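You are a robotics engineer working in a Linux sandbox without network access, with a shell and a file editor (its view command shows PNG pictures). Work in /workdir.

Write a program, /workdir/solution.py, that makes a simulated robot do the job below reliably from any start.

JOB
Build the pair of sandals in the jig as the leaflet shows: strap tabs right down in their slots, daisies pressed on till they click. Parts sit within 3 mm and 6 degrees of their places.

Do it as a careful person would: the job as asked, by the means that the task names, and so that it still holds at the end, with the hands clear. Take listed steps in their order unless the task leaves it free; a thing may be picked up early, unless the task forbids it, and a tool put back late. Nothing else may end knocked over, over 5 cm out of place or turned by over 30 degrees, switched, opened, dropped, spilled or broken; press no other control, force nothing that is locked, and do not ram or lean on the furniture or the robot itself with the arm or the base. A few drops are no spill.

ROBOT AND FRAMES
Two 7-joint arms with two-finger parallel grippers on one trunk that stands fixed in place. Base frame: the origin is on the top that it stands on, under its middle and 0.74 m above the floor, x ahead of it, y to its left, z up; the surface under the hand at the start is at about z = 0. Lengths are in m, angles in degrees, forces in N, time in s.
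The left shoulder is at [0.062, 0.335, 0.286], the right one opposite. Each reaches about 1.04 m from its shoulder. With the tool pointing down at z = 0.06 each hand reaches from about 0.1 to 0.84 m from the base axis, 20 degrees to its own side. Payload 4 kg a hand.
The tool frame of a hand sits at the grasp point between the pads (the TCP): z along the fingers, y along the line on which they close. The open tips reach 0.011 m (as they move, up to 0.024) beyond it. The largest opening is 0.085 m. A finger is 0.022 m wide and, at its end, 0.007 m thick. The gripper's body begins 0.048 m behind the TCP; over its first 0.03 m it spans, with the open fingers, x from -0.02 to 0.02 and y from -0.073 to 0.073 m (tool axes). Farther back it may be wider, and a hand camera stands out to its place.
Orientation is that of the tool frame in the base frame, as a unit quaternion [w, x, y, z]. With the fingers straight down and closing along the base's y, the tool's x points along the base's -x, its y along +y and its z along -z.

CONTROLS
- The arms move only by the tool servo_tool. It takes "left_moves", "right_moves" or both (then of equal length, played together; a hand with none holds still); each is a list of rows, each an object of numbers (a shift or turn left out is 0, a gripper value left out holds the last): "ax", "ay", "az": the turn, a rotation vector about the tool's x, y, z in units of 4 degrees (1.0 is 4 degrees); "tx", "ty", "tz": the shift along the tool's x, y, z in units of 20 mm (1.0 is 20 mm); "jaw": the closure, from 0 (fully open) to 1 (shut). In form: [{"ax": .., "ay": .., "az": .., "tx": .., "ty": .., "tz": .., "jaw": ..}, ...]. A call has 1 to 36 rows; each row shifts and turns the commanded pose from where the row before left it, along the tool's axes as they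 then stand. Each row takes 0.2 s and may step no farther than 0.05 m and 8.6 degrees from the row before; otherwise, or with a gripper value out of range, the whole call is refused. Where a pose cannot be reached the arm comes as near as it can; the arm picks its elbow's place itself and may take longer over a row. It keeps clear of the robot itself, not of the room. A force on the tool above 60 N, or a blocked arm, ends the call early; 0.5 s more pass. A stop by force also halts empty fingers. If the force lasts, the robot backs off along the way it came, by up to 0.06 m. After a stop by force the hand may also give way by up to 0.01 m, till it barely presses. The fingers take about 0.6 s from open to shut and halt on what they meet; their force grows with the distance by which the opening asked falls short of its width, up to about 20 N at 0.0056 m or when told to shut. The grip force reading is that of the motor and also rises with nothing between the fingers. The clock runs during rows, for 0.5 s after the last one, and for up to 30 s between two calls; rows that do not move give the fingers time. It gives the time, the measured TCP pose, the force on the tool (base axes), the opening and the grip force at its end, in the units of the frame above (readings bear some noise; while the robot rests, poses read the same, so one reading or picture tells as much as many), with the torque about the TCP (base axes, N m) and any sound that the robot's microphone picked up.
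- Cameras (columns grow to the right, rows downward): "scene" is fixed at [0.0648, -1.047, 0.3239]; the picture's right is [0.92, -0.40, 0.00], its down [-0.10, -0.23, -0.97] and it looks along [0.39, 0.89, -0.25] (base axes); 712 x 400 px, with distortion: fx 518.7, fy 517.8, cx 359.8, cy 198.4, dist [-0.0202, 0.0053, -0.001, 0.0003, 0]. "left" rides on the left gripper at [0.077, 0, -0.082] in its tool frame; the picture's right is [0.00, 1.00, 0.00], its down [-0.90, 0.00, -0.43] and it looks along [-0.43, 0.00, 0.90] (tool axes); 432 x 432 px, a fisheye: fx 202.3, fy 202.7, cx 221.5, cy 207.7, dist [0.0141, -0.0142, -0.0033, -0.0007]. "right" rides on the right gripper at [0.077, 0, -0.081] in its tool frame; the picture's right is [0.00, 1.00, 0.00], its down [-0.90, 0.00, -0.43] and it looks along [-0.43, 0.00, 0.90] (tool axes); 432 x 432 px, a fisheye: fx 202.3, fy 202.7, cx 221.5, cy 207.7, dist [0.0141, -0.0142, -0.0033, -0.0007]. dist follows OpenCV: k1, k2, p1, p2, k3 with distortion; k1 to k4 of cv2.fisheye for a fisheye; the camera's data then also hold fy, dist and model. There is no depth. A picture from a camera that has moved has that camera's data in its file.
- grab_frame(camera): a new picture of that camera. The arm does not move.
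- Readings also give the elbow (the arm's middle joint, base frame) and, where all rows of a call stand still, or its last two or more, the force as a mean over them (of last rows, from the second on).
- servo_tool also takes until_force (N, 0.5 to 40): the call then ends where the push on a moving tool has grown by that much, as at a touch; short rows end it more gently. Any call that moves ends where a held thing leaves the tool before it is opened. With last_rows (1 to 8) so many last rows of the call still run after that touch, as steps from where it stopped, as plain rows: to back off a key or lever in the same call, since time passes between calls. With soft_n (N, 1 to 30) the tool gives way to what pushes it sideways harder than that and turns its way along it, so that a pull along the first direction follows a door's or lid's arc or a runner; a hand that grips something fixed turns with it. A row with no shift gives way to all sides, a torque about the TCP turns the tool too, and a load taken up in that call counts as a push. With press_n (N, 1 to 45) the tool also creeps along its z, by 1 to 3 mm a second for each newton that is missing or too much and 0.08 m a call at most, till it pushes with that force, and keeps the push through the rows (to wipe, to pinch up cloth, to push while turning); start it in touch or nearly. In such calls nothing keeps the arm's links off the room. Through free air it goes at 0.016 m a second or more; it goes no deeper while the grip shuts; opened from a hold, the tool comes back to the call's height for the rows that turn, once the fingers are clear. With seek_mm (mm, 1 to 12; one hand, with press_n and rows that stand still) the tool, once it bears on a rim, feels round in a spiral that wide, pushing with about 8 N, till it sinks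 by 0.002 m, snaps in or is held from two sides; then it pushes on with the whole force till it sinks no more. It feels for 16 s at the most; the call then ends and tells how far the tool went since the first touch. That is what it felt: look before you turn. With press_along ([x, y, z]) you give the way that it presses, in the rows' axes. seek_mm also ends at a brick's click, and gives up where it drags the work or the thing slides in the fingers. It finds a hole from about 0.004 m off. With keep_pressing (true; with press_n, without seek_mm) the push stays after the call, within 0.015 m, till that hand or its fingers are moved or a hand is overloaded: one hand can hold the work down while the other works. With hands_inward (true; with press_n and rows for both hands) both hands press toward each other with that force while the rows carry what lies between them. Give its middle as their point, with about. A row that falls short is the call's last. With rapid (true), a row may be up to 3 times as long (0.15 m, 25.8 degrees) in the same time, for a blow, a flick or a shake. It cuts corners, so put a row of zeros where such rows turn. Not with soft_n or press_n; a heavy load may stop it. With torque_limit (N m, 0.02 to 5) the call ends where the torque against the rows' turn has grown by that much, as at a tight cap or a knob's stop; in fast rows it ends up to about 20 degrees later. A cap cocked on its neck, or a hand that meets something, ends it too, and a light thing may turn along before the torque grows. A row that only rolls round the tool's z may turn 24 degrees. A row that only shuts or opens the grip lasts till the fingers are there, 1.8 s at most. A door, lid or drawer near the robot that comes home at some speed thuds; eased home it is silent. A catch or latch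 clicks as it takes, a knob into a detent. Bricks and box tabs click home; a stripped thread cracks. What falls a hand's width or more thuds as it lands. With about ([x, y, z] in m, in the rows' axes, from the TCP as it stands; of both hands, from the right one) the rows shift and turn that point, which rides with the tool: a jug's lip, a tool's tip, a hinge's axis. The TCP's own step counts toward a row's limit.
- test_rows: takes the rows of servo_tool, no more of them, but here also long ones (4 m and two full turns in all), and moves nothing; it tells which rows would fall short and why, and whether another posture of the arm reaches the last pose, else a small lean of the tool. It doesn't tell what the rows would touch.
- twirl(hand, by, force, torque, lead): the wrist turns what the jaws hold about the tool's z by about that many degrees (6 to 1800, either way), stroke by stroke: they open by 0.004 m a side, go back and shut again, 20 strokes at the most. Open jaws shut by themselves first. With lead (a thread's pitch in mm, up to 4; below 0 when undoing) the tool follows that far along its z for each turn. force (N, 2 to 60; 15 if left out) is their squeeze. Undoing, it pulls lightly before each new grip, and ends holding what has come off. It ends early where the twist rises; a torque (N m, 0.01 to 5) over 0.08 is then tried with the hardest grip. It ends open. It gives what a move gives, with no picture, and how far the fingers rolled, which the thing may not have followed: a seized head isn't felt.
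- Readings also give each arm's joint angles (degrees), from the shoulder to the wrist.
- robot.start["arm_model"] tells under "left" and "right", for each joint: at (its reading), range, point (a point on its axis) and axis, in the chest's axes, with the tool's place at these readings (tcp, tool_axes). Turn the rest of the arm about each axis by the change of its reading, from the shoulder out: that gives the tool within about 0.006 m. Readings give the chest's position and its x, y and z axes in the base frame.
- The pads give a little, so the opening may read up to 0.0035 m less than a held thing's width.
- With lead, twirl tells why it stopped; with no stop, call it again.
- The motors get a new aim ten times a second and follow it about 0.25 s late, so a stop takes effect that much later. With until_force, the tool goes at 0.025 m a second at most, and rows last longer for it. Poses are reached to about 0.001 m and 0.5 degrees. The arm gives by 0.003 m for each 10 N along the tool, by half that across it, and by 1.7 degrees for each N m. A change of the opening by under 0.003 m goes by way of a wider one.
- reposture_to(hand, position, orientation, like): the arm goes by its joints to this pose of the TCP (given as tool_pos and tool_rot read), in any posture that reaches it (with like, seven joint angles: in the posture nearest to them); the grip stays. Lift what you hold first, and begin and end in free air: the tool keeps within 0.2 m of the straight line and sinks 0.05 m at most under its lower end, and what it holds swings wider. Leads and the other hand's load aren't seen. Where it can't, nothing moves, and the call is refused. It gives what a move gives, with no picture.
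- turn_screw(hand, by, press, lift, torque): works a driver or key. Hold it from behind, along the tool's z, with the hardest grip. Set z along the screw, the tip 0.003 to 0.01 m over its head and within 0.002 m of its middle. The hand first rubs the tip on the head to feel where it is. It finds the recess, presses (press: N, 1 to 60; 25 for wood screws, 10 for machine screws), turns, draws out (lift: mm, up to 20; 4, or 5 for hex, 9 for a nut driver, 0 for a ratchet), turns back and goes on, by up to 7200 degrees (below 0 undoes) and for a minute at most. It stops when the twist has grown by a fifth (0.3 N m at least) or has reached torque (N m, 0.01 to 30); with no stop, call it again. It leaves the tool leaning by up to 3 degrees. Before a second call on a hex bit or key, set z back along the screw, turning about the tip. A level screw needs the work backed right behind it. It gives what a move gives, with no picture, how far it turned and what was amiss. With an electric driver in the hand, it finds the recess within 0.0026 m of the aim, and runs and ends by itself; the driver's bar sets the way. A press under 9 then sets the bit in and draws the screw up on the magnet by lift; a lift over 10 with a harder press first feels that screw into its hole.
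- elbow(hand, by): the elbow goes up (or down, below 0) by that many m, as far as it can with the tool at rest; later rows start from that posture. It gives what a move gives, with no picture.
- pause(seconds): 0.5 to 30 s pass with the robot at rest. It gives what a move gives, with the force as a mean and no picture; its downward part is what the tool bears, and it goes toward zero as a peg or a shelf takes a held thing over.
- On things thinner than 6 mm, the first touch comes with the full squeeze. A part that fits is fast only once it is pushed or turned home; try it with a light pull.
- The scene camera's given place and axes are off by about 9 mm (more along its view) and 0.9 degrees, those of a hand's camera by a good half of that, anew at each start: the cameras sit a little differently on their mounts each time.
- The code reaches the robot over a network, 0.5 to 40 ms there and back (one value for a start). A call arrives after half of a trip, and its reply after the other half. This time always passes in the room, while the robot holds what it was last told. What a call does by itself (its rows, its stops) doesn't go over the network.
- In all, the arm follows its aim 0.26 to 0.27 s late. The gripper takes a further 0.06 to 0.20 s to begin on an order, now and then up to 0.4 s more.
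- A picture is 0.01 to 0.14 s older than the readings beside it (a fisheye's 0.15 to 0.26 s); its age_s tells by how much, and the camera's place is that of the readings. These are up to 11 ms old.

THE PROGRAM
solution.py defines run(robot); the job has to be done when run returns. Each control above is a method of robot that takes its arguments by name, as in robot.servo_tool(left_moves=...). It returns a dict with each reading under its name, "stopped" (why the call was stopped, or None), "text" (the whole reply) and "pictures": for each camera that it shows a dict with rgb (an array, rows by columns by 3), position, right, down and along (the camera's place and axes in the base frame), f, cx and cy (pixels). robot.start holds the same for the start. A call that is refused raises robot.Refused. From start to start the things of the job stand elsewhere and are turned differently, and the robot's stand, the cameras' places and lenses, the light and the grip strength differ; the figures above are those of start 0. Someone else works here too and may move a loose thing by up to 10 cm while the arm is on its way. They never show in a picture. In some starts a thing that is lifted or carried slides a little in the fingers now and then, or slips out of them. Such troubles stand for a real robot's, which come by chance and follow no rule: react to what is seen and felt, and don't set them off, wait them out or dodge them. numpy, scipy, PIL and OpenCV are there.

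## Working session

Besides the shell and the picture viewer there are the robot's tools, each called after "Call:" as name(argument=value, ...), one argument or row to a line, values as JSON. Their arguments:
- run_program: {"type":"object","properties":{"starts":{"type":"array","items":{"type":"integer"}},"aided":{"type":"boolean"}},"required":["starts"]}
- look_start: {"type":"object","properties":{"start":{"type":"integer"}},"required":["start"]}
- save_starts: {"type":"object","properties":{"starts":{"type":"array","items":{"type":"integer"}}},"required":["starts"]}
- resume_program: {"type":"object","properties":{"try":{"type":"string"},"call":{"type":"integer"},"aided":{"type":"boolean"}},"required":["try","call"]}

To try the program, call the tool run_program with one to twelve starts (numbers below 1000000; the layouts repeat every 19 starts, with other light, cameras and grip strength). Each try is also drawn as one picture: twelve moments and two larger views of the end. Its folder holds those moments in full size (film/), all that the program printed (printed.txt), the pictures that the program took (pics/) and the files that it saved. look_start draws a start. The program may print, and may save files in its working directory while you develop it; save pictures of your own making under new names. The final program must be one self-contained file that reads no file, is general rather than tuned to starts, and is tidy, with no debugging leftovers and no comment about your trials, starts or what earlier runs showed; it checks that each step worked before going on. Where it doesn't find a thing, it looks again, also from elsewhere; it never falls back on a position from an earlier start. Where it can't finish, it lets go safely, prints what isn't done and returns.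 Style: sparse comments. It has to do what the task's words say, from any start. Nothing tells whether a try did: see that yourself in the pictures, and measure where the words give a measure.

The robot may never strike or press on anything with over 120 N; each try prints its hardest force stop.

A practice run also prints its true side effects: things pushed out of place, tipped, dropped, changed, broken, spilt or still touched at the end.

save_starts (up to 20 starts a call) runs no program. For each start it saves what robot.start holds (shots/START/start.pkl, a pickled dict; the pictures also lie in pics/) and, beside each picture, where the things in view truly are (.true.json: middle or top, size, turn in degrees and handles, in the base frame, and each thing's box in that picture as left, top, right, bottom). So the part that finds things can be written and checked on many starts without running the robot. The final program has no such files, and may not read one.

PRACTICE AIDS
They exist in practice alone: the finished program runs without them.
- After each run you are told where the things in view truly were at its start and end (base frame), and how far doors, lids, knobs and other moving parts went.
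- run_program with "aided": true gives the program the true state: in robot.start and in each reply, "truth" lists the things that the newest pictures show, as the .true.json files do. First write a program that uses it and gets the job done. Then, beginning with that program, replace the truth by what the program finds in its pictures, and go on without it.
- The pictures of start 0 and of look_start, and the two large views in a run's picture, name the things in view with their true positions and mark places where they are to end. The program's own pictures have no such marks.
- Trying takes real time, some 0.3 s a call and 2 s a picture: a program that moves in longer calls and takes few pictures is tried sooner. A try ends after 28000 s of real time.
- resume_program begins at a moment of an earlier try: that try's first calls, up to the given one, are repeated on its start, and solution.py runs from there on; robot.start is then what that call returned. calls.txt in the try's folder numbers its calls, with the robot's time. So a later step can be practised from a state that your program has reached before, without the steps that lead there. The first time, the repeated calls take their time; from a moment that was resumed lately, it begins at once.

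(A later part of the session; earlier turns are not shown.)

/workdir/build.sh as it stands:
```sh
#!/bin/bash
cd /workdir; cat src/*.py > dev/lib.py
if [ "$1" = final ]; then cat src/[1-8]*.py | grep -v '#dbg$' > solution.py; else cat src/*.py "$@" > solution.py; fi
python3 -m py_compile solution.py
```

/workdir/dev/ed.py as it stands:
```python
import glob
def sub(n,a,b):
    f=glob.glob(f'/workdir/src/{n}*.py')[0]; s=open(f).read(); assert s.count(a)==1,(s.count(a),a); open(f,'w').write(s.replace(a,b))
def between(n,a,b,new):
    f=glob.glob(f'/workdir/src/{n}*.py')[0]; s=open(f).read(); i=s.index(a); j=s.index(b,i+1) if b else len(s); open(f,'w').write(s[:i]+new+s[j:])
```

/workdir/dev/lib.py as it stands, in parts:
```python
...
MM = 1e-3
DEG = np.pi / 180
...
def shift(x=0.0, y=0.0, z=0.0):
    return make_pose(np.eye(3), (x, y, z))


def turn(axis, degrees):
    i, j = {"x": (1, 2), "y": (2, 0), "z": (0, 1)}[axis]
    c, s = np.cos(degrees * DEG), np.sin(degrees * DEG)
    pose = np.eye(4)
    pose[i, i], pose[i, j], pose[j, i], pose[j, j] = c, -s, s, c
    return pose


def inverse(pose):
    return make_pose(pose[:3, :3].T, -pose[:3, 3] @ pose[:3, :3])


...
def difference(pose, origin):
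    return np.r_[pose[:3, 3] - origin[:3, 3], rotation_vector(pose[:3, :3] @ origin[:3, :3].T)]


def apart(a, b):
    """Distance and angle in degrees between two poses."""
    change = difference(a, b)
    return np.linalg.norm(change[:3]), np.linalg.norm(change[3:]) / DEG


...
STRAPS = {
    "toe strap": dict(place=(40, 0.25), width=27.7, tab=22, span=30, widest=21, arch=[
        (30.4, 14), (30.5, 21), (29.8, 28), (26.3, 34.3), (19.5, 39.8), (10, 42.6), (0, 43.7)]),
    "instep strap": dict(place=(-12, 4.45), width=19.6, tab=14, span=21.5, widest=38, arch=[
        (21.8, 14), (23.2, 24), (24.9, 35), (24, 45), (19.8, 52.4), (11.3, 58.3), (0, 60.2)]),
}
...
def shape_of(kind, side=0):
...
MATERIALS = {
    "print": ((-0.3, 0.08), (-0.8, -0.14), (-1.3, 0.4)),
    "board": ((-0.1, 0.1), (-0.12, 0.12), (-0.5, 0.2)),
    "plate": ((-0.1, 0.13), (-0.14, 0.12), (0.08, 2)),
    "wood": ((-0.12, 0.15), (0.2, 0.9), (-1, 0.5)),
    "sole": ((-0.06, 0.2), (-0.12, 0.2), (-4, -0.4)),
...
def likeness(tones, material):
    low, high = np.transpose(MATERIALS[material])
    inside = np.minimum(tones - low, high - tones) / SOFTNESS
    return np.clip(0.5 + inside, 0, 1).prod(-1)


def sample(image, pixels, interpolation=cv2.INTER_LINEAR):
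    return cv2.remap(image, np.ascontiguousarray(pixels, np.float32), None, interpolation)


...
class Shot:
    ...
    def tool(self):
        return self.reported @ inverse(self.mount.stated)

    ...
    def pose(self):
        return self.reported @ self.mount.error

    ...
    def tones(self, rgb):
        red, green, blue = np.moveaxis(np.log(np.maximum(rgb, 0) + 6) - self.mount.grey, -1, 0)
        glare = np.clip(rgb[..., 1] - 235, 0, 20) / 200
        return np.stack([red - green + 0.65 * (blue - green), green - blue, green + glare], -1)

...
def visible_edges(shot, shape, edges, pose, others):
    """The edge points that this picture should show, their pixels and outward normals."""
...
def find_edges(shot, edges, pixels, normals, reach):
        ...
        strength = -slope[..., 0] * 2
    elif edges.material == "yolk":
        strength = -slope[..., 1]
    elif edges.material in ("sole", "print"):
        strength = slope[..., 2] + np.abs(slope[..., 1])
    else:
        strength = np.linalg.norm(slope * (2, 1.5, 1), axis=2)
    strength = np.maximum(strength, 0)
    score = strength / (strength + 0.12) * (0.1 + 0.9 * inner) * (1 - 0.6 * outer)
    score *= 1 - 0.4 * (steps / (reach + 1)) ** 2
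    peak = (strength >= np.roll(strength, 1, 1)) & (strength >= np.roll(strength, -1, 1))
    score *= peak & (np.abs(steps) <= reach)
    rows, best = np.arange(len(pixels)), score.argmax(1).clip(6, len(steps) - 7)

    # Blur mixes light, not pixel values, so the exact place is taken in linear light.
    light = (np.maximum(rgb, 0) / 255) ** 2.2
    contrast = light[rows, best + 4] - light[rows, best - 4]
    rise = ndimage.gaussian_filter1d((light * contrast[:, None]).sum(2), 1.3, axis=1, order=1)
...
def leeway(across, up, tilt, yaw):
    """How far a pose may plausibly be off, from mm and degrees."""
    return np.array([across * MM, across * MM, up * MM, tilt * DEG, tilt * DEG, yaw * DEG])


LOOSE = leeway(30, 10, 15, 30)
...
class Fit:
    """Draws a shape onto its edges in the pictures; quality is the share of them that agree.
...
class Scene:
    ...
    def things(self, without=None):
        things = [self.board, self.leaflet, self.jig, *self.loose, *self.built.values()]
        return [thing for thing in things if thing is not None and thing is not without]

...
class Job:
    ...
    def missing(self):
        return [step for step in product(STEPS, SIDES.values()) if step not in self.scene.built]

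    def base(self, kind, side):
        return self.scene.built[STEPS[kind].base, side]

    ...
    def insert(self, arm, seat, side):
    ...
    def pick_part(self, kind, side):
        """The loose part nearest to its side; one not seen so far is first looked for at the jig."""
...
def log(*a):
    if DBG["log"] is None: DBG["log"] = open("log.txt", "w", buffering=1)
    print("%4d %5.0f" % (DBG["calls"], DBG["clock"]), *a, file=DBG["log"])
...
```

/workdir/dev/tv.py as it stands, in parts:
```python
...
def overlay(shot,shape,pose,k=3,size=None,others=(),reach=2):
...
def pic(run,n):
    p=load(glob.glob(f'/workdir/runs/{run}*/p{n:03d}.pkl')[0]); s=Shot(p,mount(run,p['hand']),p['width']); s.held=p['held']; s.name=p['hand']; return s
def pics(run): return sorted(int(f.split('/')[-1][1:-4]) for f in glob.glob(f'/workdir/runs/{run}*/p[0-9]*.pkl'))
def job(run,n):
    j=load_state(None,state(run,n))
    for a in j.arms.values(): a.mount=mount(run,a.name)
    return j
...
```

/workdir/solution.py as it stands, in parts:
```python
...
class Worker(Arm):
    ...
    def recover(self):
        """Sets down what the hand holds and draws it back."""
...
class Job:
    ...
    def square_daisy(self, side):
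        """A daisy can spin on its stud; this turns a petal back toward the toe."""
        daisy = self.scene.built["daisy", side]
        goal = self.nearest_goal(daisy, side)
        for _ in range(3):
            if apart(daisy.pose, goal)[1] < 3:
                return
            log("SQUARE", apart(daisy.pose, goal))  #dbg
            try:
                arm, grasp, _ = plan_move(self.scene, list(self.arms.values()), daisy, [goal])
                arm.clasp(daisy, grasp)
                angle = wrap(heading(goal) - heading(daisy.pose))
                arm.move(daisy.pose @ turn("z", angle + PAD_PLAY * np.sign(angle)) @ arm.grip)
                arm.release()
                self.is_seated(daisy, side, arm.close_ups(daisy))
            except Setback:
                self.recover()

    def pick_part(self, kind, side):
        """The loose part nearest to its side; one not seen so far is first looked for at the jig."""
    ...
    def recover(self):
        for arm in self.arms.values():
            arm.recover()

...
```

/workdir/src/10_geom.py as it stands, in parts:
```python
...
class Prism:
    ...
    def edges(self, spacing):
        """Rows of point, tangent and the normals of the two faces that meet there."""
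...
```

```bash
cd /workdir && grep -vE "^ +[0-9]+ +[0-9]+ +\. " runs/030_start165/log.txt | sed -n 12,40p | cut -c1-200; cat src/60_work.py
```

```text
  48    86 ===== sole 1
  54   122 locate sole [344.6 129.1 9.0] yaw -0.0 lean 0.3 d [ 0.   0.2 -0.8 -0.1 -0.  -0.1] q 0.96
  54   122 plan l0/0(1.0) l0/0(0.7) 2
  58   127 hover sole [344.6 128.3 9.1] yaw -0.1 lean 0.2 d [ 0.  -0.8  0.1  0.1 -0.2 -0. ] q 0.96
  61   134 width 0.0569 0.057 off -0.2 -0.5
  63   135 grip [-0.1  0.1  0.7  0.   0.9 -0.4] q 0.94
  66   139 grip [ 0.  -0.1  0.1  0.   0.2  0. ] q 0.91
  66   139 base print [238.9 -144.7 21.2] yaw 88.7 lean 0.0 d [ 0.  -0.4  0.   0.   0.  -0.3] q 0.95
  70   142 grip [-0.1  0.1 -0.2 -0.2 -0.5 -0. ] q 0.90
  72   146    at [ 0.9 -0.3 -0.2  0.2  0.3 -0.1] [-0.3  2.2  6. ]
  73   147    at [ 0.9 -0.3 -0.3  0.3  0.4 -0.1] [-0.6  3.8 11.3]
  83   157 seated rise 0.6 sole [239.9 -145.0 20.7] yaw 88.5 lean 0.1 d [ 1.  -0.3 -0.5  0.1 -0.  -0.2] q 0.91
  83   157 ===== sole -1
  95   177 locate sole [344.6 -343.9 8.7] yaw -0.0 lean 0.7 d [ 0.1  0.8 -1.9  0.3  0.5 -0.1] q 0.96
  95   177 plan r1/10(0.4) r0/10(0.4) 2
  99   182 hover sole [344.5 -344.0 8.7] yaw 0.0 lean 0.6 d [-0.1 -0.1  0.  -0.  -0.1  0.1] q 0.96
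 102   188 width 0.057 0.057 off -0.6 -1.1
 104   190 grip [-0.3  0.6  0.2 -0.7 -0.   0.3] q 0.93
 107   193 grip [ 0.1  0.   0.1  0.3 -0.1 -0.1] q 0.86
 107   193 base print [349.5 -146.8 21.2] yaw 88.8 lean 0.0 d [-0.2 -0.5 -0.  -0.   0.  -0.2] q 0.96
 111   197 grip [-0.1  0.1 -0.   0.1  0.   0. ] q 0.92
 113   200    at [-0.7 -0.1 -0.8 -0.2  0.2 -0.2] [-0.3 -0.6  4.1]
 114   202    at [-0.8 -0.1 -0.8 -0.2  0.2 -0.1] [-1.2 -0.9 13.9]
 123   210 seated rise 0.6 sole [349.0 -146.9 20.6] yaw 88.5 lean 0.0 d [-0.5 -0.  -0.6 -0.   0.  -0.2] q 0.86
 123   210 ===== cork 1
 131   220 locate cork [344.6 24.5 9.0] yaw -0.1 lean 0.2 d [ 0.3  0.5 -0.9 -0.3  0.5  0.1] q 0.91
 131   220 plan l0/0(0.7) l0/0(0.7) 2
 135   226 hover cork [344.8 23.6 9.0] yaw -0.0 lean 0.3 d [ 0.2 -0.9 -0.  -0.  -0.4  0.1] q 0.86
 138   233 width 0.0571 0.057 off 0.1 -0.3


# ---------------------------------------------------------------- handling

SURE = 0.5
# A hand at this height clears a lost part, even one that has landed on a sandal.
ABOVE_ALL = 0.14


def placed(pose, **coordinates):
    pose = pose.copy()
    for axis, value in coordinates.items():
        pose["xyz".index(axis), 3] = value
    return pose


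class Worker(Arm):
    """An arm that keeps clear of the scene while it looks at, takes and puts down things."""

    def __init__(self, robot, name, scene):
        super().__init__(robot, name)
        self.scene, self.partner = scene, None
        place = np.array([0.43, 0.52 * self.side, 0.2])
        self.rest = pointing_down(*place, self.bearing(place))

    def room(self, tool, opening, within):
        within = self.scene.hand_room(tool, opening, within, self.held)
        if self.held:
            load = Body(self.held.shape, tool @ inverse(self.grip))
            within = self.scene.room(load, within, self.held)
        own, other = (np.linspace(joints[:-1], joints[1:], 8).reshape(-1, 3)
                      for joints in (self.skeleton(tool), self.partner.skeleton(self.partner.pose)))
        return min(within, cdist(own, other).min() - 0.16)

    def routes(self, goal):
        yield [self.pose, goal]
        for rise in (0, 0.025, 0.05, 0.09, 0.15, 0.24):
            top = max(self.pose[2, 3], goal[2, 3]) + rise
            a, b = placed(self.pose, z=top), placed(goal, z=top)
            plain = [pointing_down(*pose[:3, 3], self.bearing(pose[:3, 3])) for pose in (a, b)]
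            for vias in ([], [placed(a, x=0.38), placed(b, x=0.38)], plain[:1], plain[1:],
                         [make_pose(b[:3, :3], a[:3, 3])], [make_pose(a[:3, :3], b[:3, 3])],
                         [placed(pose, x=0.38) for pose in plain]):
                yield [self.pose, a, *vias, b, goal]

    def detours(self, goal):
        random = np.random.default_rng(0)
        for _ in range(200):
            first, second = random.uniform((-1, -1, 0), 1, (2, 3)) * random.uniform(0.03, 0.25, (2, 1))
            yield [self.pose, shift(*first) @ self.pose, shift(*second) @ goal, goal]

    def clear_ways(self, goal, opening, routes, margin):
        ends = [(end, self.room(end, opening, margin + 2 * MM) - 1.5 * MM) for end in (self.pose, goal)]

        def needed(room, distance):
            return min(margin, max(room + 0.1 * distance, min(room + 0.5 * distance, 0)))

        def passable(tool):
            least = min(needed(room, apart(tool, end)[0]) for end, room in ends)
            return self.room(tool, opening, margin + MM) > least

        for way in sorted(map(self.sweep, routes(goal)), key=len):
            halves = (nudged(a, difference(b, a) / 2) for a, b in zip([self.pose] + way, way))
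            if (np.isfinite(self.strain(np.array(way + [goal]), slack=1)).all()
                    and all(map(passable, chain(way[::-3], way[-2::-3], way[-3::-3], halves)))):
                yield way

    def way_to(self, goal, opening):
        trials = [(self.routes, 0.012), (self.routes, 0.005), (self.detours, 0.005)]
        ways = (islice(self.clear_ways(goal, opening, *trial), 3) for trial in trials)
        return next(filter(self.can_follow, chain(*ways)), None)

    def travel(self, goal, opening=None):
        widest = max(self.opening, opening or 0)
        if abs(self.joints[2]) > 55 or abs(self.joints[4]) > 100 and lean(goal @ DOWN) < 28:
            self.straighten()
        way = self.way_to(goal, widest)
        if way is None:
            self.straighten()
            way = self.way_to(goal, widest)
        if way is None:
            raise Setback(f"the {self.name} hand has no clear way")
        arrived = self.follow(way, opening)
        self.check_hold()
        distance, angle = apart(self.pose, goal)
        if not arrived or distance > 0.015 or angle > 5:
            raise Setback(f"the {self.name} hand did not get where it was sent")

    def straighten(self):
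        """Rises into free air and undoes what the joints have wound up."""
        self.move(placed(self.pose, z=max(self.pose[2, 3], 0.22)), until_force=10)
        self.move(placed(self.pose, x=min(self.pose[0, 3], 0.42)))
        y = np.clip(self.pose[1, 3], self.shoulder[1] - 0.3, self.shoulder[1] + 0.3)
        self.unwind(0.42, y, 0.22)
        self.check_hold()

    def park(self):
        if apart(self.pose, self.rest)[0] > 0.02:
            self.travel(self.rest)

    def viewpoints(self, target, earlier, distance):
        """Tool poses that look at the target, the best first."""
        options = []
        for twist, pitch, aside, farther in product(
                range(-120, 121, 30), (50, 25, 0, -15), (0, -0.4, 0.4), (0, 0.04, 0.1, 0.16)):
            attitude = (turn("z", self.bearing(target) + twist) @ DOWN @ turn("y", pitch))[:3, :3]
            ahead = unit(np.array([aside, 0, 1])) * (distance + farther)
            tool = make_pose(attitude, target - attitude @ transform(CAMERA, ahead))
            sight = (tool @ CAMERA)[:3, 3] - target
            way, angle = apart(tool, self.pose)
            sameness = sum(max(0, 42 - angle_between(sight, shot.eye - target)) for shot in earlier)
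            cost = max(way / 0.4, angle / 70) + self.strain(tool) + farther / 0.03
            options.append((cost + sameness / 5 + abs(angle_between(sight, UP) - 26) / 12, tool))
        return [tool for cost, tool in sorted(options, key=itemgetter(0)) if np.isfinite(cost)]

    def view(self, thing, earlier, distance):
        """A picture of the thing, from another direction than the earlier ones."""
        options = self.viewpoints(thing.middle, earlier, distance)
        points = transform(shift(z=5 * MM) @ thing.pose, thing.shape.skin[::10])
        lowest = 0.1 if all(part.quality for part in self.scene.loose) else ABOVE_ALL

        def hidden(eye):
            return np.any([other.blocks(eye, points) for other in self.scene.things(thing)], 0).mean()

        always = hidden(thing.middle + distance * UP)
        usable = (tool for share, tool in product((0.25, 0.6), options)
                  if tool[2, 3] > lowest and hidden((tool @ CAMERA)[:3, 3]) < always + share
                  and self.room(tool, WIDEST, 0.02) > 0.018)
        for tool in islice(usable, 0, 9, 4):
            with suppress(Setback):
                self.travel(tool, WIDEST)
                return self.look()
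        raise Setback(f"the {self.name} hand has no view of the {thing.kind}")

    def views(self, thing, count, distance):
        shots = []
        for _ in range(count):
            shots.append(self.view(thing, shots, distance))
        return shots

    def close_ups(self, part):
        return self.views(part, 2, 0.21 if part.side else 0.17)

    def clasp(self, part, grasp):
        self.partner.park()
        self.set_opening(grasp.opening)
        self.travel(part.pose @ grasp.tool @ shift(z=-STAND_OFF))
        tool = self.scene.tool_for(part, part.pose, grasp)
        if not self.dazzled:
            others = self.scene.things(part)
            fit = Fit(part.shape, [self.look()], part.pose, leeway(3, 0.3, 0.7, 3), others=others)
            note("hover", part, fit)  #dbg
            if fit.quality < 0.65 * part.quality or apart(fit.pose, part.pose)[0] > 5 * MM:
                raise Setback(f"the {part.kind} is no longer where it was")
            part.pose, tool = fit.pose, fit.pose @ inverse(part.pose) @ tool
        if not all(self.move(tool @ shift(z=-back), until_force=5) for back in (0.01, 0)):
            raise Setback(f"the fingers cannot get round the {part.kind}")
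        x, _, z = (inverse(part.pose @ grasp.tool) @ self.pose)[:3, 3]
        self.set_opening(0)
        log("width", self.opening, grasp.width, "off %.1f %.1f" % (x * 1e3, z * 1e3))  #dbg
        if not -5 * MM < self.opening - grasp.width < 4 * MM:
            self.set_opening(grasp.opening)
            raise Setback(f"the fingers did not close on the {part.kind}")
        self.held, self.grip, self.width = part, grasp.tool @ shift(x, 0, z), grasp.width

    def take(self, part, grasp):
        self.clasp(part, grasp)
        self.move(shift(z=0.025) @ self.pose, 0.01)
        self.see_grip()

    def shove(self, part, tool, way):
        self.partner.park()
        self.set_opening(0)
        self.travel(shift(z=0.025) @ tool)
        self.move(tool, 5 * MM, until_force=4)
        self.ease()
        self.move(shift(*way) @ self.pose, 5 * MM, until_force=6)
        part.pose = shift(*(self.pose - tool)[:2, 3]) @ part.pose
        self.move(shift(*-5 * MM * unit(way)) @ self.pose)
        self.move(shift(z=0.04) @ self.pose, 0.01)

    def topple(self, daisy):
        """Pushes a daisy that stands on its edge over onto its back."""
        front = unit(daisy.pose[:3, 2] * (1, 1, 0))
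        start = daisy.middle + 0.022 * front + (6 * MM + tip_reach(0)) * UP
        yaws = np.arctan2(front[1], front[0]) / DEG + np.arange(0, 360, 90)
        tool = min((pointing_down(*start, yaw) for yaw in yaws),
                   key=lambda tool: self.strain(tool) - self.room(tool, 0, 5 * MM) / MM)
        self.shove(daisy, tool, -0.027 * front)

    def check_hold(self):
        part = self.held
        if part:
            part.pose = self.pose @ inverse(self.grip)
            lost = self.opening < self.width - 8 * MM and (self.opening < 0.018 or self.force[2] > 4)
            if lost or "left the tool" in self.reply["text"]:
                self.held = None
                part.pose, part.quality = self.scene.landing(part), 0
                self.set_opening(self.width + 8 * MM)
                raise Setback(f"the {part.kind} slipped out of the fingers")

    def see_grip(self, needed=True):
        """Measures how the held part sits between the fingers."""
        self.check_hold()
        if self.dazzled:
            return
        part, shot = self.held, self.look()
        pads = shot.tool @ shift(z=0.014)
        depth, pitch = (0.05, 0.2) if part.kind == "daisy" else (1.5, 6)
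        spread = np.array([3 * MM, 0.4 * MM, depth * MM, 1.5 * DEG, pitch * DEG, 1.5 * DEG])

        def fit_after(slide):
            guess = pads @ slide @ inverse(self.grip @ shift(z=0.014))
            return Fit(part.shape, [shot], guess, spread, (8, 5, 3, 2), frame=pads)

        fit = fit_after(np.eye(4))
        squared = make_pose(rotation_matrix(np.cross(self.grip[1, :3], (0, self.grip[1, 1], 0))), 0)
        slides = [squared, shift(x=0.01), shift(x=-0.01), shift(z=0.008), turn("y", 12), turn("y", -12)]
        for slide in slides if fit.quality < (0.45 if part.kind == "daisy" else 0.7) else ():
            other = fit_after(slide)
            fit = other if other.quality > fit.quality + 0.1 else fit
        log("grip", np.round(difference(inverse(shot.tool) @ fit.pose, inverse(self.grip)) * [1e3, 1e3, 1e3, 57, 57, 57], 1), "q %.2f" % fit.quality); draw(shot, part.shape, fit.pose)  #dbg
        if fit.quality > 0.35:
            part.pose, self.grip = fit.pose, inverse(fit.pose) @ shot.tool
        elif needed:
            raise Setback(f"the {part.kind} sits oddly in the fingers")

    def vantages(self, base, above):
        """Tool poses that hold the part near that pose but aside, so that the camera sees the base."""
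        points = transform(base.pose, np.vstack([edges.rows[::3, 0] for edges in base.shape.edges]))
        asides = product((0, -0.03, -0.06), (0, 0.04, -0.04))
        if self.held.side:
            asides = product((0, -0.03, 0.03), (0.085, -0.085, 0.12, -0.12))
        options, screens = [], [thing for thing in self.scene.screens(base) if thing is not self.held]
        for aside, rise in product(asides, (0, 0.02, 0.04, 0.07)):
            facing = turn("z", heading(above @ self.grip @ DOWN))
            pose = shift(*transform(facing, (*aside, rise))) @ above
            tool = pose @ self.grip
            if self.room(tool, self.opening, 0.01) > 8 * MM:
                seen = self.shot.taken_from(tool).shows(points, [Body(self.held.shape, pose), *screens])
                way = np.linalg.norm(aside) + rise
                options.append((way / 0.01 + self.strain(tool, slack=0.5) - 14 * seen.mean(), tool))
        return [tool for _, tool in sorted(options, key=itemgetter(0))] or [above @ self.grip]

    def press_home(self, goal, depth):
        """Lowers the held part into its seat; if it does not go in, lifts it off again."""
        def height():
            self.check_hold()
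            log("   at", np.round(difference(self.held.pose, goal) * [1e3, 1e3, 1e3, 57, 57, 57], 1), self.force)  #dbg
            return self.held.pose[2, 3] - goal[2, 3]

        # The arm strays less when it creeps under a light push than when it follows rows.
        self.travel(shift(z=depth + 0.012) @ goal @ self.grip)
        self.push(3, 5)
        self.see_grip()
        self.move(shift(z=depth + 3 * MM) @ goal @ self.grip, 2 * MM, still=0)
        self.clicked = False
        self.push(5, round(depth / (2 * MM)) + 5)
        if self.held.kind == "daisy":
            height()  #dbg
            if not self.clicked:
                self.push(16, 3, seek_mm=3)
            home = self.clicked
        else:
            if height() < depth - MM:
                self.push(13, 6)
            home = height() < min(0.55 * depth, 3.2 * MM)
        if not home:
            self.ease()
            self.move(shift(z=depth + 0.01 - height()) @ self.pose, 3 * MM)
        return home

    def release(self):
        self.ease()
        self.held.pose, self.held = self.pose @ inverse(self.grip), None
        self.set_opening(self.opening + 0.01)
        self.move(self.pose @ shift(z=-STAND_OFF), 0.02)

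    def find_rest(self):
        """Somewhere to put the held part down."""
        scene, part = self.scene, self.held
        grasp = Grasp(self.grip, self.opening, self.opening + 0.01, 0, False)
        moves = []
        for cost, pose in scene.resting_poses(part):
            tool = pose @ self.grip
            moves.append((cost + self.effort(tool) + apart(tool, self.pose)[1] / 200, pose))
        for cost, pose in sorted(moves, key=itemgetter(0)):
            if (np.isfinite(cost) and scene.is_vacant(part, pose)
                    and scene.tool_for(part, pose, grasp) is not None):
                return pose
        raise Setback(f"there is nowhere to put the {part.kind} down")

    def put_down(self, pose):
        self.travel(shift(z=0.025) @ pose @ self.grip)
        self.see_grip(needed=False)
        if self.move(shift(z=6 * MM) @ pose @ self.grip, 0.01, until_force=4):
            self.move(shift(z=-3 * MM) @ pose @ self.grip, 2 * MM, until_force=2.5)
        self.release()

    def recover(self):
        """Sets down what the hand holds and draws it back."""
        if self.held:
            with suppress(Setback):
                self.ease()
                self.move(shift(z=0.04) @ self.pose, 0.01)
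                self.check_hold()
                self.put_down(self.find_rest())
        if self.held:
            self.move(placed(self.pose, z=0), 0.01, until_force=2.5)
            self.release()
        elif self.pose[2, 3] < 0.15:
            self.move(self.pose @ shift(z=-STAND_OFF), 0.02)
```

```bash
cd /workdir && python3 - <<'E'
import glob,re,collections,numpy as np
D=collections.defaultdict(list)
for f in glob.glob('runs/02[89]*/log.txt')+glob.glob('runs/030*/log.txt'):
    kind=None
    for l in open(f):
        m=re.search(r'===== (.*) -?1',l)
        if m: kind=m[1]
        m=re.match(r' *(\d+) +\d+ (locate|hover|grip|base|seated).* q ([\d.]+)',l)
        if m: D[m[2],kind].append((float(m[3]),f.split('/')[1][9:]+':'+m[1]))
for k in sorted(D):
    v=sorted(D[k]); q=np.array([a for a,_ in v]); print(k,len(q),'p10 %.2f med %.2f'%(np.percentile(q,10),np.median(q)),' '.join('%.2f@%s'%x for x in v[:5]))
E
```

```text
('base', 'cork') 42 p10 0.80 med 0.85 0.61@168:175 0.63@160:182 0.72@156:138 0.75@157:139 0.80@154:219
('base', 'daisy') 44 p10 0.76 med 0.82 0.71@168:495 0.72@166:480 0.73@153:523 0.73@155:835 0.76@156:758
('base', 'footbed') 45 p10 0.85 med 0.89 0.77@152:236 0.82@169:210 0.83@152:277 0.84@168:248 0.85@150:204
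('base', 'instep strap') 41 p10 0.56 med 0.72 0.49@160:607 0.50@152:390 0.51@165:433 0.55@150:401 0.56@150:367
('base', 'sole') 43 p10 0.93 med 0.95 0.77@156:66 0.79@166:103 0.87@126:102 0.91@162:66 0.93@154:123
('base', 'toe strap') 46 p10 0.77 med 0.86 0.67@167:289 0.72@150:299 0.73@126:296 0.73@161:347 0.76@160:455
('grip', 'cork') 135 p10 0.64 med 0.76 0.44@165:143 0.50@169:138 0.51@165:140 0.52@165:147 0.54@155:232
('grip', 'daisy') 162 p10 0.56 med 0.65 0.22@154:733 0.25@159:805 0.28@162:932 0.36@162:753 0.36@162:936
('grip', 'footbed') 146 p10 0.74 med 0.82 0.49@165:224 0.64@165:220 0.68@150:212 0.68@155:372 0.68@165:289
('grip', 'instep strap') 156 p10 0.67 med 0.78 0.52@170:438 0.55@153:447 0.58@153:439 0.58@156:617 0.59@152:464
('grip', 'sole') 132 p10 0.87 med 0.93 0.69@167:103 0.73@160:120 0.80@161:115 0.81@126:102 0.82@126:72
('grip', 'toe strap') 192 p10 0.68 med 0.77 0.62@154:408 0.62@156:437 0.62@158:399 0.62@159:509 0.62@159:516
('hover', 'cork') 51 p10 0.82 med 0.85 0.74@162:154 0.76@170:131 0.79@152:155 0.79@169:130 0.81@163:188
('hover', 'daisy') 72 p10 0.77 med 0.86 0.67@154:780 0.68@155:891 0.69@155:827 0.71@154:725 0.71@156:805
('hover', 'footbed') 56 p10 0.88 med 0.94 0.85@159:370 0.85@160:332 0.85@162:224 0.86@162:302 0.87@152:228
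('hover', 'instep strap') 62 p10 0.64 med 0.76 0.52@160:504 0.55@160:567 0.59@155:711 0.62@160:599 0.62@161:377
('hover', 'sole') 48 p10 0.91 med 0.96 0.83@160:115 0.86@154:81 0.88@155:85 0.89@152:119 0.90@159:84
('hover', 'toe strap') 78 p10 0.68 med 0.78 0.59@167:317 0.64@154:515 0.65@163:370 0.65@163:475 0.66@159:504
('locate', 'cork') 58 p10 0.30 med 0.86 0.05@155:210 0.09@158:203 0.18@158:168 0.18@158:174 0.19@158:180
('locate', 'daisy') 89 p10 0.31 med 0.85 0.00@158:543 0.15@156:740 0.25@154:830 0.25@162:917 0.27@155:908
('locate', 'footbed') 66 p10 0.61 med 0.94 0.08@165:271 0.14@163:241 0.17@156:239 0.18@157:254 0.26@155:277
('locate', 'instep strap') 86 p10 0.23 med 0.76 0.00@159:561 0.00@160:585 0.06@156:569 0.07@162:618 0.12@163:557
('locate', 'sole') 50 p10 0.89 med 0.96 0.20@155:73 0.25@152:109 0.66@160:111 0.81@162:54 0.84@155:79
('locate', 'toe strap') 111 p10 0.68 med 0.77 0.00@126:368 0.00@154:391 0.00@155:532 0.00@162:440 0.00@164:408
('seated', 'cork') 42 p10 0.84 med 0.87 0.79@154:236 0.82@169:154 0.84@155:248 0.84@158:261 0.84@164:161
('seated', 'daisy') 160 p10 0.65 med 0.74 0.55@162:1007 0.58@159:861 0.59@126:621 0.59@159:869 0.60@170:533
('seated', 'footbed') 42 p10 0.82 med 0.90 0.74@160:356 0.76@167:233 0.79@157:233 0.82@161:243 0.82@161:290
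('seated', 'instep strap') 40 p10 0.79 med 0.83 0.72@162:704 0.74@162:589 0.75@152:478 0.79@126:484 0.79@153:499
('seated', 'sole') 42 p10 0.85 med 0.89 0.75@168:118 0.78@162:83 0.81@160:82 0.82@163:83 0.85@164:124
('seated', 'toe strap') 41 p10 0.80 med 0.86 0.76@155:643 0.77@165:342 0.78@164:532 0.79@168:315 0.80@160:414
```

```bash
cd /workdir && cat dev/sheet.py; cat src/90_dbg.py | head -70; ls runs/029_start160 | grep -E "60[5-9]"; ls runs/028_start152 | grep -E "39[0-2]"; ls runs/030_start165 | grep 433
```

```text
import sys,glob,cv2,numpy as np
from vis import grid
run=glob.glob(f'/workdir/runs/{sys.argv[1]}*')[0]; lo,hi=int(sys.argv[2]),int(sys.argv[3]); k=int(sys.argv[4]) if len(sys.argv)>4 else 240
fs=[f for f in sorted(glob.glob(run+'/d*.jpg')) if lo<=int(f.split('/')[-1][1:].split('_')[0])<=hi]
cv2.imwrite('/workdir/v/a.png',grid([cv2.resize(cv2.imread(f),(k,k),interpolation=cv2.INTER_AREA) for f in fs],min(len(fs),max(4,1600//k))))


import pickle, time, re
DBG = dict(n=0, calls=0, clock=0.0, log=None, shot=None)
def log(*a):
    if DBG["log"] is None: DBG["log"] = open("log.txt", "w", buffering=1)
    print("%4d %5.0f" % (DBG["calls"], DBG["clock"]), *a, file=DBG["log"])
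def show(T): return '[%.1f %.1f %.1f] yaw %.1f lean %.1f' % (*T[:3, 3] * 1000, heading(T), lean(T))
def keep(arm, picture):
    DBG["calls"] += 1
    p = dict(picture); p.update(hand=arm.name, width=arm.opening, mount=vars(arm.mount),
        held=arm.held and (arm.held.kind, arm.held.side, arm.grip))
    pickle.dump(p, open("p%03d.pkl" % DBG["calls"], "wb"))
    DBG["shot"] = Shot(picture, arm.mount, arm.opening)
def trace(arm, goal, rows, options):
    DBG["calls"] += 1; r = arm.reply; DBG["clock"] = r["clock"]
    extra = [l for l in r["text"].split("\n") if not re.match(r"\s*(left_|right_|chest|clock|left joints allow|right joints allow)", l)]
    log("   .", arm.name, rows, {k: v for k, v in options.items() if k != "press_along"} or "", "err %.1f %.1f" % (apart(arm.pose, goal)[0] * 1e3, apart(arm.pose, goal)[1]),
        np.round(arm.pose[:3, 3] * 1e3, 1), "F", arm.force, "J", arm.joints.round().astype(int), "w %.1f" % (arm.opening * 1e3), re.sub("; the commanded pose[a-z ,']*| \\((left|right) hand\\)", "", " ".join(extra)).replace("the force on the tool changed by as much as was asked", "touch"))
def tested(reply):
    DBG["calls"] += 1
    if DBG["calls"] < 12 or len(reply) > DBG.setdefault("ok", len(reply)) or "hand would" in reply["text"]: log("TEST", reply["text"])
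def draw(shot, shape, pose, others=()):
    k = min(4.0, 150 / np.ptp(shot.project(transform(pose, shape.skin)), axis=0).max() * 1.9)
    im = cv2.resize(shot.rgb[..., ::-1].astype(np.uint8), None, fx=k, fy=k, interpolation=cv2.INTER_CUBIC)
    for e in shape.edges_on_end if 60<lean(pose)<120 else shape.edges:
        P, px, n = visible_edges(shot, shape, e, pose, others)
        if not len(P): continue
        off, ok = find_edges(shot, e, px, n, 2)
        for p, o, g in zip(px, off, ok):
            cv2.circle(im, tuple(int(round(v * 8)) for v in (p + 0.5) * k - 0.5), 5, (0, 255, 0) if g and abs(o) < 0.7 else (0, 255, 255) if g else (255, 0, 0), -1, cv2.LINE_AA, 3)
    px = shot.project(transform(pose, shape.skin)); c = (px.min(0) + px.max(0)) / 2 * k
    im = cv2.getRectSubPix(im, (360, 360), tuple(float(round(v)) for v in c)); DBG["n"] += 1
    cv2.putText(im, str(DBG["calls"]), (4, 16), 0, 0.5, (0, 255, 255))
    cv2.imwrite("d%03d_%03d.jpg" % (DBG["calls"], DBG["n"]), im)
def note(what, part, fit, shots=None):
    log(what, part.kind, show(fit.pose), "d", np.round(difference(fit.pose, part.pose) * [1e3, 1e3, 1e3, 57, 57, 57], 1), "q %.2f" % fit.quality)
    for s in shots or [DBG["shot"]]: draw(s, part.shape, fit.pose)
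def save_state(job):
    sc = job.scene; t = lambda x: (x.kind, x.pose, x.side, x.quality)
    pickle.dump(dict(fixtures=[t(x) for x in sc.fixtures], board=t(sc.board), leaflet=t(sc.leaflet), jig=t(sc.jig), loose=[t(x) for x in sc.loose],
        built={k: t(x) for k, x in sc.built.items()}, calls=DBG["calls"], arms={s: dict(shoulder=a.shoulder, pose=a.pose, opening=a.opening, joints=a.joints, dazzled=a.dazzled, mount=vars(a.mount)) for s, a in job.arms.items()}),
        open("s%03d.pkl" % DBG["calls"], "wb"))
def load_state(robot, S):
    def t(x):
        thing = Thing(*x[:3]); thing.quality = x[3]; return thing
    job = Job.__new__(Job); job.robot = robot; job.scene = sc = Scene(); job.arms = {}; DBG["calls"] = S["calls"]
    sc.fixtures, sc.loose = [t(x) for x in S["fixtures"]], [t(x) for x in S["loose"]]
    sc.board, sc.leaflet, sc.jig, sc.built = t(S["board"]), t(S["leaflet"]), t(S["jig"]), {k: t(x) for k, x in S["built"].items()}
    for name, s in SIDES.items():
        a = job.arms[s] = Worker.__new__(Worker); d = dict(S["arms"][s]); a.mount = Mount.__new__(Mount); vars(a.mount).update(d.pop("mount")); vars(a).update(d)
        a.robot, a.name, a.side, a.scene, a.held, a.grip, a.clicked = robot, name, s, sc, None, None, False; a.bias = np.zeros(3); a.width = 0; a.dazzled = d.get("dazzled", False)
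        p = np.array([0.43, 0.52 * s, 0.2]); a.rest = pointing_down(*p, a.bearing(p))
        if robot: a.read(robot.start); a.look()
    for s, a in job.arms.items(): a.partner = job.arms[-s]
    return job
np.set_printoptions(suppress=True, linewidth=200)
d607_127.jpg
d607_128.jpg
p607.pkl
d390_083.jpg
d390_084.jpg
p390.pkl
d433_092.jpg
d433_093.jpg
p433.pkl
```

```bash
cd /workdir && cat > /tmp/b.py <<'E'
import sys; sys.path.insert(0,'/workdir/dev')
from tv import *
ims=[]
for run,n in (('029_start160',607),('028_start152',390),('030_start165',433)):
    j=job(run,n); s=pic(run,n); kind,side=j.missing()[0]; b=j.base(kind,side)
    strap=j.pick_part(kind,side); strap.pose=s.tool@inverse(s.held[2])
    o=j.scene.things(b)
    f=Fit(b.shape,[s],b.pose,leeway(10,.1,.01,10),(3,2),o); print(f.quality,f.count,difference(f.pose,b.pose)*1e3)
    ims.append(overlay(s,b.shape,f.pose,3,(560,700),o))
cv2.imwrite('/workdir/v/a.png',np.hstack(ims))
E
python3 /tmp/b.py
```

```text
0.4907358194107105 115 [ 0.09 -0.09  0.03  0.    0.   -0.61]
0.4747794113079988 76 [ 0.3  -0.28 -0.   -0.   -0.   -1.34]
0.5096465216591839 135 [-0.12 -0.18  0.    0.   -0.    1.65]
```

View /workdir/v/a.png

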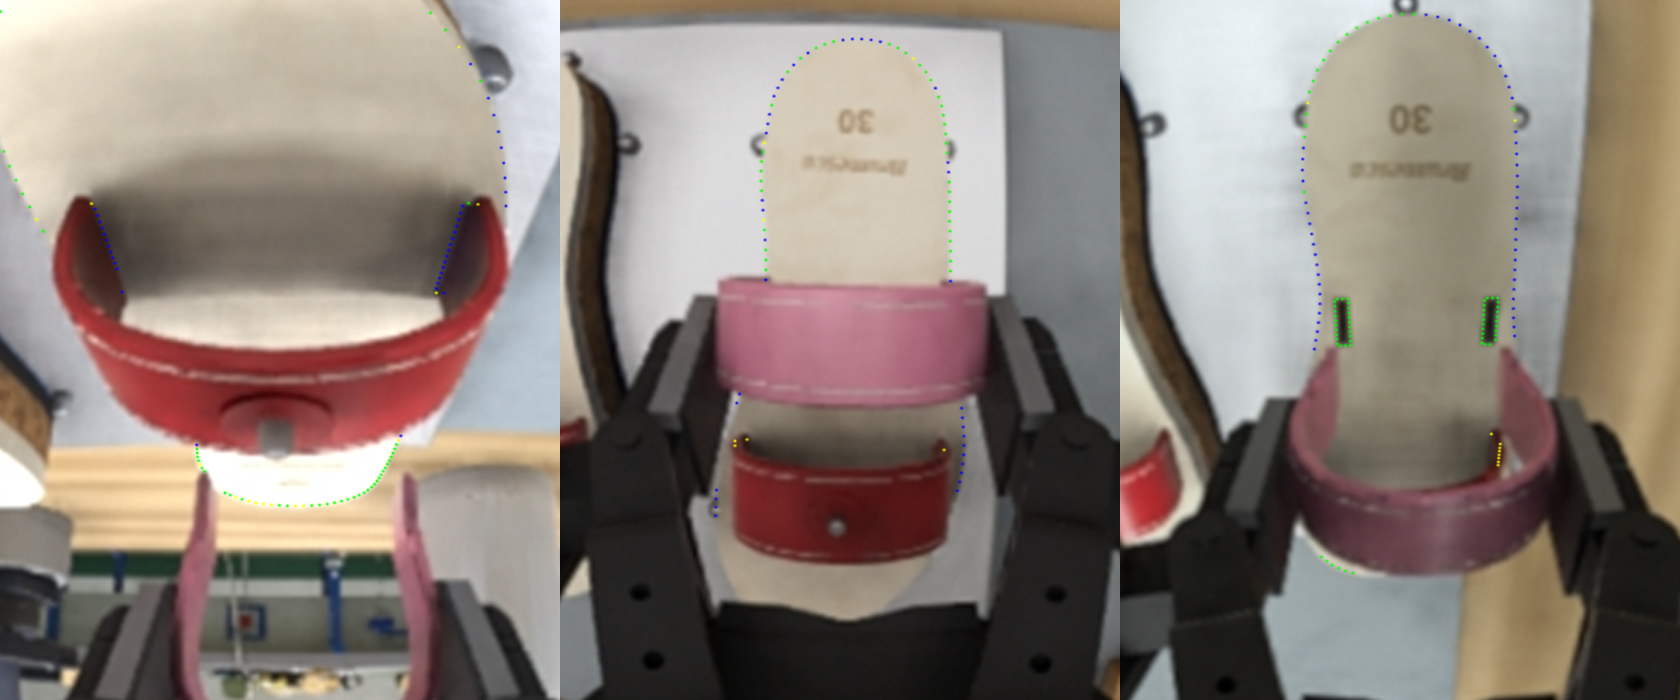

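```bash
cd /workdir && grep -n '"layer"\|"footbed"\|material' src/[1-7]*.py | cut -c1-170; grep -n "def layer_shape" -A32 src/10_geom.py; cat > /tmp/c.py <<'E'
import sys,re; sys.path.insert(0,'/workdir/dev')
from tv import *
for f in sorted(glob.glob('/workdir/runs/02[89]*/log.txt')+glob.glob('/workdir/runs/030*/log.txt')):
    run=f.split('/')[-2]; kind=None; first=True
    for l in open(f):
        m=re.search(r'===== (.*) (-?1)',l)
        if m: kind,side=m[1],int(m[2])
        m=re.match(r' *(\d+) +\d+ base.* q ([\d.]+)',l)
        if m and kind=='instep strap' and first:
            first=False
            n=int(m[1]); j=job(run,n); s=pic(run,n); b=j.base(kind,side)
            strap=j.pick_part(kind,side); strap.pose=s.tool@inverse(s.held[2])
            e=b.shape.edges[0]
            P,px,nn=visible_edges(s,b.shape,e,b.pose,j.scene.things(b))
            if len(P)<3: continue
            ti=s.tones(sample(s.rgb,(px-2*nn)[None])[0]); to=s.tones(sample(s.rgb,(px+2*nn)[None])[0])
            print(run[9:],m[2],e.material,len(P),'in',np.percentile(ti,[10,50,90],axis=0).T.ravel(),'out',np.median(to,0))
E
python3 /tmp/c.py
```

```text
src/10_geom.py:220:    def __init__(self, style, material, rows):
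src/10_geom.py:221:        self.style, self.material, self.rows = style, material, np.vstack(rows)
src/10_geom.py:224:def silhouette(material, prisms, spacing):
src/10_geom.py:225:    return Edges("silhouette", material, [prism.edges(spacing * MM) for prism in prisms])
src/10_geom.py:228:def rims(material, outlines, height, spacing, style="rim", facing=1):
src/10_geom.py:230:    return Edges(style, material, [
src/10_geom.py:260:THICKNESS = {"board": 9.2, "jig": 12, "print": 0, "sole": 8, "cork": 16, "footbed": 9}
src/10_geom.py:322:    edges = [rims(kind, [foot_outline(side)], top, 3), rims("layer", holes, top, 1.5, "hole")]
src/20_vision.py:13:    "footbed": ((-0.1, 0.12), (-0.06, 0.24), (0.03, 2)),
src/20_vision.py:14:    "layer": ((-0.1, 0.22), (-0.06, 1.0), (-0.6, 2)),
src/20_vision.py:25:def likeness(tones, material):
src/20_vision.py:26:    low, high = np.transpose(MATERIALS[material])
src/20_vision.py:158:    alike = likeness(tones, edges.material)
src/20_vision.py:163:    elif edges.material == "strap":
src/20_vision.py:165:    elif edges.material == "yolk":
src/20_vision.py:167:    elif edges.material in ("sole", "print"):
src/30_find.py:54:    def material(self, name):
src/30_find.py:151:    blue, plate = plan.material("print"), plan.material("plate")
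src/30_find.py:178:    board = cover("board", above, np.maximum(0.5 - table / 2, above.material("board")))
src/30_find.py:191:    layer = plan.blend(cork_in) if kind == "cork" else plan.material(kind)
src/30_find.py:270:    amount = 4 * ndimage.gaussian_filter(plan.material(kind), 0.022 / plan.CELL)
src/70_task.py:10:    "footbed": Step("cork", 4 * MM),
src/70_task.py:11:    "toe strap": Step("footbed", TAB_LENGTH * MM),
src/70_task.py:12:    "instep strap": Step("footbed", TAB_LENGTH * MM),
309:def layer_shape(kind, side):
310-    top = THICKNESS[kind]
311-    body = Prism(foot_outline(side), 0, top)
312-    if kind == "print":
313-        return Shape([body], [rims(kind, [foot_outline(side)], top, 2.5)], spacing=9)
314-    if kind == "sole":
315-        pegs = [Prism(circle(x, y * side, 4, 10), top, 28) for x, y in PEGS]
316-        return Shape([body] + pegs, [silhouette(kind, [body], 2.5)], spacing=9)
317-    holes = [circle(x, y * side, 4.4) for x, y in PEGS] if kind == "cork" else []
318-    for strap, leg in product(STRAPS.values(), (1, -1)):
319-        x, y = strap["place"][0], side * strap["place"][1] + leg * strap["span"]
320-        half = strap["tab"] / 2 + 0.5
321-        holes.append(rectangle(x - half, x + half, y - 2, y + 2))
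322-    edges = [rims(kind, [foot_outline(side)], top, 3), rims("layer", holes, top, 1.5, "hole")]
323-    return Shape([body], edges, spacing=9)
324-
325-
326-def strap_shape(kind):
327-    strap = STRAPS[kind]
328-    half = np.array(strap["arch"])
329-    knots = np.vstack([half, half[-2::-1] * (-1, 1)])
330-    way = np.r_[0, np.cumsum(np.linalg.norm(np.diff(knots, axis=0), axis=1))]
331-    spline, steps = CubicSpline(way, knots), np.linspace(0, way[-1], 33)
332-    across = 1.15 * unit(spline(steps, 1))[:, ::-1] * (1, -1)
333-    band = np.vstack([spline(steps) + across, (spline(steps) - across)[::-1]])
334-    prisms = [Prism(band, -strap["width"] / 2, strap["width"] / 2, "yzx")]
335-    tab = np.array([(-1.5, TAB_LENGTH), (-1.5, 2), (-0.5, 0), (0.5, 0), (1.5, 2), (1.5, TAB_LENGTH)])
336-    for leg in (1, -1):
337-        prisms.append(Prism(tab + (leg * strap["span"], 0), -strap["tab"] / 2, strap["tab"] / 2, "yzx"))
338-    edges = [silhouette("strap", prisms, 1.5)]
339-    if kind == "toe strap":
340-        prisms += [Prism(circle(0, 0, 8), STUD_FOOT - 2, STUD_FOOT),
341-                   Prism(circle(0, 0, 2.3, 10), STUD_FOOT, STUD_TOP)]
126 0.75 footbed 79 in [0.01 0.03 0.04 0.08 0.11 0.15 0.02 0.22 0.3 ] out [ 0.04  0.03 -0.03]
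150 0.56 footbed 88 in [0.02 0.03 0.06 0.04 0.09 0.13 0.06 0.27 0.34] out [0.05 0.02 0.34]
152 0.50 footbed 82 in [ 0.01  0.02  0.05  0.09  0.1   0.13 -0.29  0.37  0.39] out [0.03 0.01 0.4 ]
153 0.74 footbed 102 in [-0.06  0.01  0.04  0.09  0.12  0.13  0.01  0.31  0.51] out [0.04 0.04 0.13]
158 0.78 footbed 91 in [-0.02  0.01  0.03  0.09  0.12  0.14 -0.05  0.21  0.41] out [0.02 0.   0.4 ]
161 0.66 footbed 112 in [-0.    0.01  0.05  0.09  0.11  0.14  0.04  0.47  0.52] out [0.02 0.04 0.19]
164 0.80 footbed 84 in [-0.    0.01  0.02  0.11  0.13  0.15 -0.02  0.25  0.33] out [0.03 0.01 0.06]
154 0.88 footbed 107 in [0.01 0.02 0.06 0.09 0.11 0.13 0.15 0.37 0.5 ] out [0.03 0.01 0.39]
155 0.74 footbed 86 in [0.   0.02 0.04 0.09 0.11 0.13 0.05 0.25 0.43] out [0.03 0.01 0.42]
156 0.87 footbed 90 in [-0.03  0.02  0.04  0.1   0.11  0.13  0.1   0.26  0.49] out [0.03 0.02 0.41]
159 0.86 footbed 120 in [0.01 0.02 0.06 0.09 0.11 0.13 0.16 0.37 0.44] out [0.04 0.01 0.25]
160 0.82 footbed 112 in [0.01 0.02 0.06 0.1  0.11 0.14 0.05 0.19 0.35] out [0.03 0.02 0.22]
162 0.74 footbed 93 in [0.01 0.03 0.08 0.04 0.09 0.13 0.01 0.28 0.47] out [0.04 0.01 0.47]
163 0.73 footbed 92 in [0.02 0.03 0.05 0.09 0.11 0.12 0.07 0.26 0.47] out [0.04 0.02 0.39]
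157 0.68 footbed 90 in [-0.01  0.02  0.05  0.05  0.09  0.12  0.07  0.26  0.36] out [ 0.03 -0.01  0.36]
165 0.51 footbed 81 in [ 0.01  0.02  0.04  0.11  0.13  0.14 -0.08  0.02  0.1 ] out [0.03 0.01 0.15]
166 0.78 footbed 92 in [-0.    0.03  0.07  0.06  0.1   0.13  0.17  0.34  0.54] out [0.03 0.01 0.52]
168 0.62 footbed 88 in [ 0.02  0.02  0.04  0.09  0.11  0.13 -0.06  0.16  0.35] out [0.03 0.03 0.36]
169 0.70 footbed 107 in [ 0.02  0.03  0.13  0.11  0.13  0.14 -0.09  0.3   0.37] out [0.04 0.01 0.09]
170 0.69 footbed 119 in [-0.02  0.01  0.04  0.01  0.06  0.13 -0.08  0.48  0.49] out [0.04 0.01 0.27]
```

```bash
cd /workdir && cp -r src /tmp/src_A && python3 - <<'E'
import sys; sys.path.insert(0,'dev')
from ed import *
sub('20','''    "layer": ((-0.1''','''    "shaded footbed": ((-0.1, 0.12), (0.06, 0.22), (-0.6, 2)),
    "layer": ((-0.1''')
sub('20','''    alike = likeness(tones, edges.material)
    inner, outer = np.roll(alike, 3, 1), np.roll(alike, -4, 1)
''','''    looks = [name for name in (edges.material, f"shaded {edges.material}") if name in MATERIALS]
    alike = np.array([likeness(tones, name) for name in looks])
    inner, outer = np.roll(alike, 3, 2), np.roll(alike, -4, 2)
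''')
sub('20','''* (0.1 + 0.9 * inner) * (1 - 0.6 * outer)
''','''* ((0.1 + 0.9 * inner) * (1 - 0.6 * outer)).max(0)
''')
E
./build.sh; cat > /tmp/c.py <<'E'
import sys,re,collections; sys.path.insert(0,'/workdir/dev')
from tv import *
SH=lib.MATERIALS['shaded footbed']; R=collections.defaultdict(list)
def both(tag,f):
    lib.MATERIALS.pop('shaded footbed'); a=f(); lib.MATERIALS['shaded footbed']=SH; b=f()
    R[tag].append((a.quality,b.quality,apart(a.pose,b.pose)[0]*1e3,apart(a.pose,b.pose)[1]))
for f in sorted(glob.glob('/workdir/runs/02[89]*/log.txt')+glob.glob('/workdir/runs/030*/log.txt')):
    run=f.split('/')[-2]; kind=None
    for l in open(f):
        m=re.search(r'===== (.*) (-?1)',l)
        if m: kind,side=m[1],int(m[2])
        m=re.match(r' *(\d+) +\d+ (base|grip|locate|seated).* q ([\d.]+)',l)
        if not m: continue
        n=int(m[1])
        if m[2]=='base' and kind in STRAPS:
            j=job(run,n); s=pic(run,n); b=j.base(kind,side)
            strap=j.pick_part(kind,side); strap.pose=s.tool@inverse(s.held[2]); o=j.scene.things(b)
            both(kind,lambda:Fit(b.shape,[s],b.pose,leeway(10,.1,.01,10),(3,2),o))
            both(kind+' wrong',lambda:Fit(b.shape,[s],b.pose@shift(.012,.012),leeway(10,.1,.01,10),(3,2),o))
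        elif kind=='footbed' and m[2]=='grip':
            s=pic(run,n)
            both('grip',lambda:Fit(shape_of(kind,side),[s],s.tool@inverse(s.held[2]),np.array([3 * MM, 0.4 * MM, 1.5 * MM, 1.5 * DEG, 6 * DEG, 1.5 * DEG]),(8,5,3,2),frame=s.tool@shift(z=.014)))
        elif kind=='footbed' and m[2] in('locate','seated'):
            g=re.search(r'\[(.*?)\] yaw (\S+) lean (\S+)',l); pose=shift(*np.array(g[1].split(),float)/1e3)@turn('z',float(g[2]))
            if float(g[3])>3 and float(m[3])>.5: continue
            j=job(run,n-1); S=[pic(run,k) for k in [k for k in pics(run) if k<=n][-2:]]; p=j.pick_part(kind,side)
            both(m[2]+(' wrong' if float(m[3])<.5 else ''),lambda:Fit(p.shape,S,pose,LOOSE if m[2]=='locate' else leeway(3,3,.2,5),others=j.scene.things(p)))
for k,v in R.items():
    v=np.array(v); print(k,len(v),*(np.percentile(c,[0,10,50,90,100]) for c in v.T))
E
python3 /tmp/c.py
```

```text
locate 38 [0.83 0.9  0.95 0.96 0.97] [0.83 0.9  0.95 0.96 0.97] [0.   0.   0.   0.01 0.02] [0.   0.   0.   0.01 0.04]
grip 146 [0.49 0.74 0.82 0.88 0.93] [0.72 0.8  0.87 0.91 0.94] [0.   0.   0.02 0.08 0.76] [0.   0.01 0.02 0.11 0.45]
seated 42 [0.74 0.82 0.89 0.93 0.93] [0.73 0.86 0.92 0.94 0.94] [0.   0.01 0.01 0.04 0.09] [0.   0.   0.01 0.02 0.04]
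toe strap 46 [0.67 0.74 0.86 0.9  0.92] [0.69 0.85 0.91 0.92 0.93] [0.   0.   0.02 0.04 0.12] [0.   0.   0.01 0.02 0.04]
toe strap wrong 46 [0.02 0.03 0.06 0.08 0.11] [0.02 0.04 0.06 0.09 0.11] [0.   0.   0.24 1.5  7.24] [0.   0.   0.15 1.46 6.24]
instep strap 41 [0.47 0.55 0.72 0.81 0.87] [0.54 0.77 0.85 0.89 0.9 ] [0.   0.01 0.03 0.12 0.27] [0.   0.   0.01 0.04 0.25]
instep strap wrong 41 [0.01 0.02 0.04 0.12 0.19] [0.01 0.03 0.05 0.09 0.19] [0.   0.   0.35 2.55 4.15] [0.   0.   0.19 2.4  3.77]
locate wrong 7 [0.   0.04 0.13 0.35 0.48] [0.   0.05 0.13 0.35 0.48] [0.   0.04 0.79 1.43 1.46] [0.   0.05 0.43 2.29 3.69]
```

```bash
cd /workdir && python3 - <<'E'
import sys; sys.path.insert(0,'dev')
from ed import *
sub('70','''                    raise
                self.recover()
''','''                    raise
                print(f"Trying again: {setback}.")
                self.recover()
''')
E
./build.sh final && python3 dev/lint.py; md5sum solution.py
```

```text
long find_edges 33
long install 36
undefined refusal 1140
undefined setback 2110
undefined setback 2112
undefined trouble 2152
undefined setback 2108
f34f3c787e8dcf8e43101b09c377e950  solution.py
```

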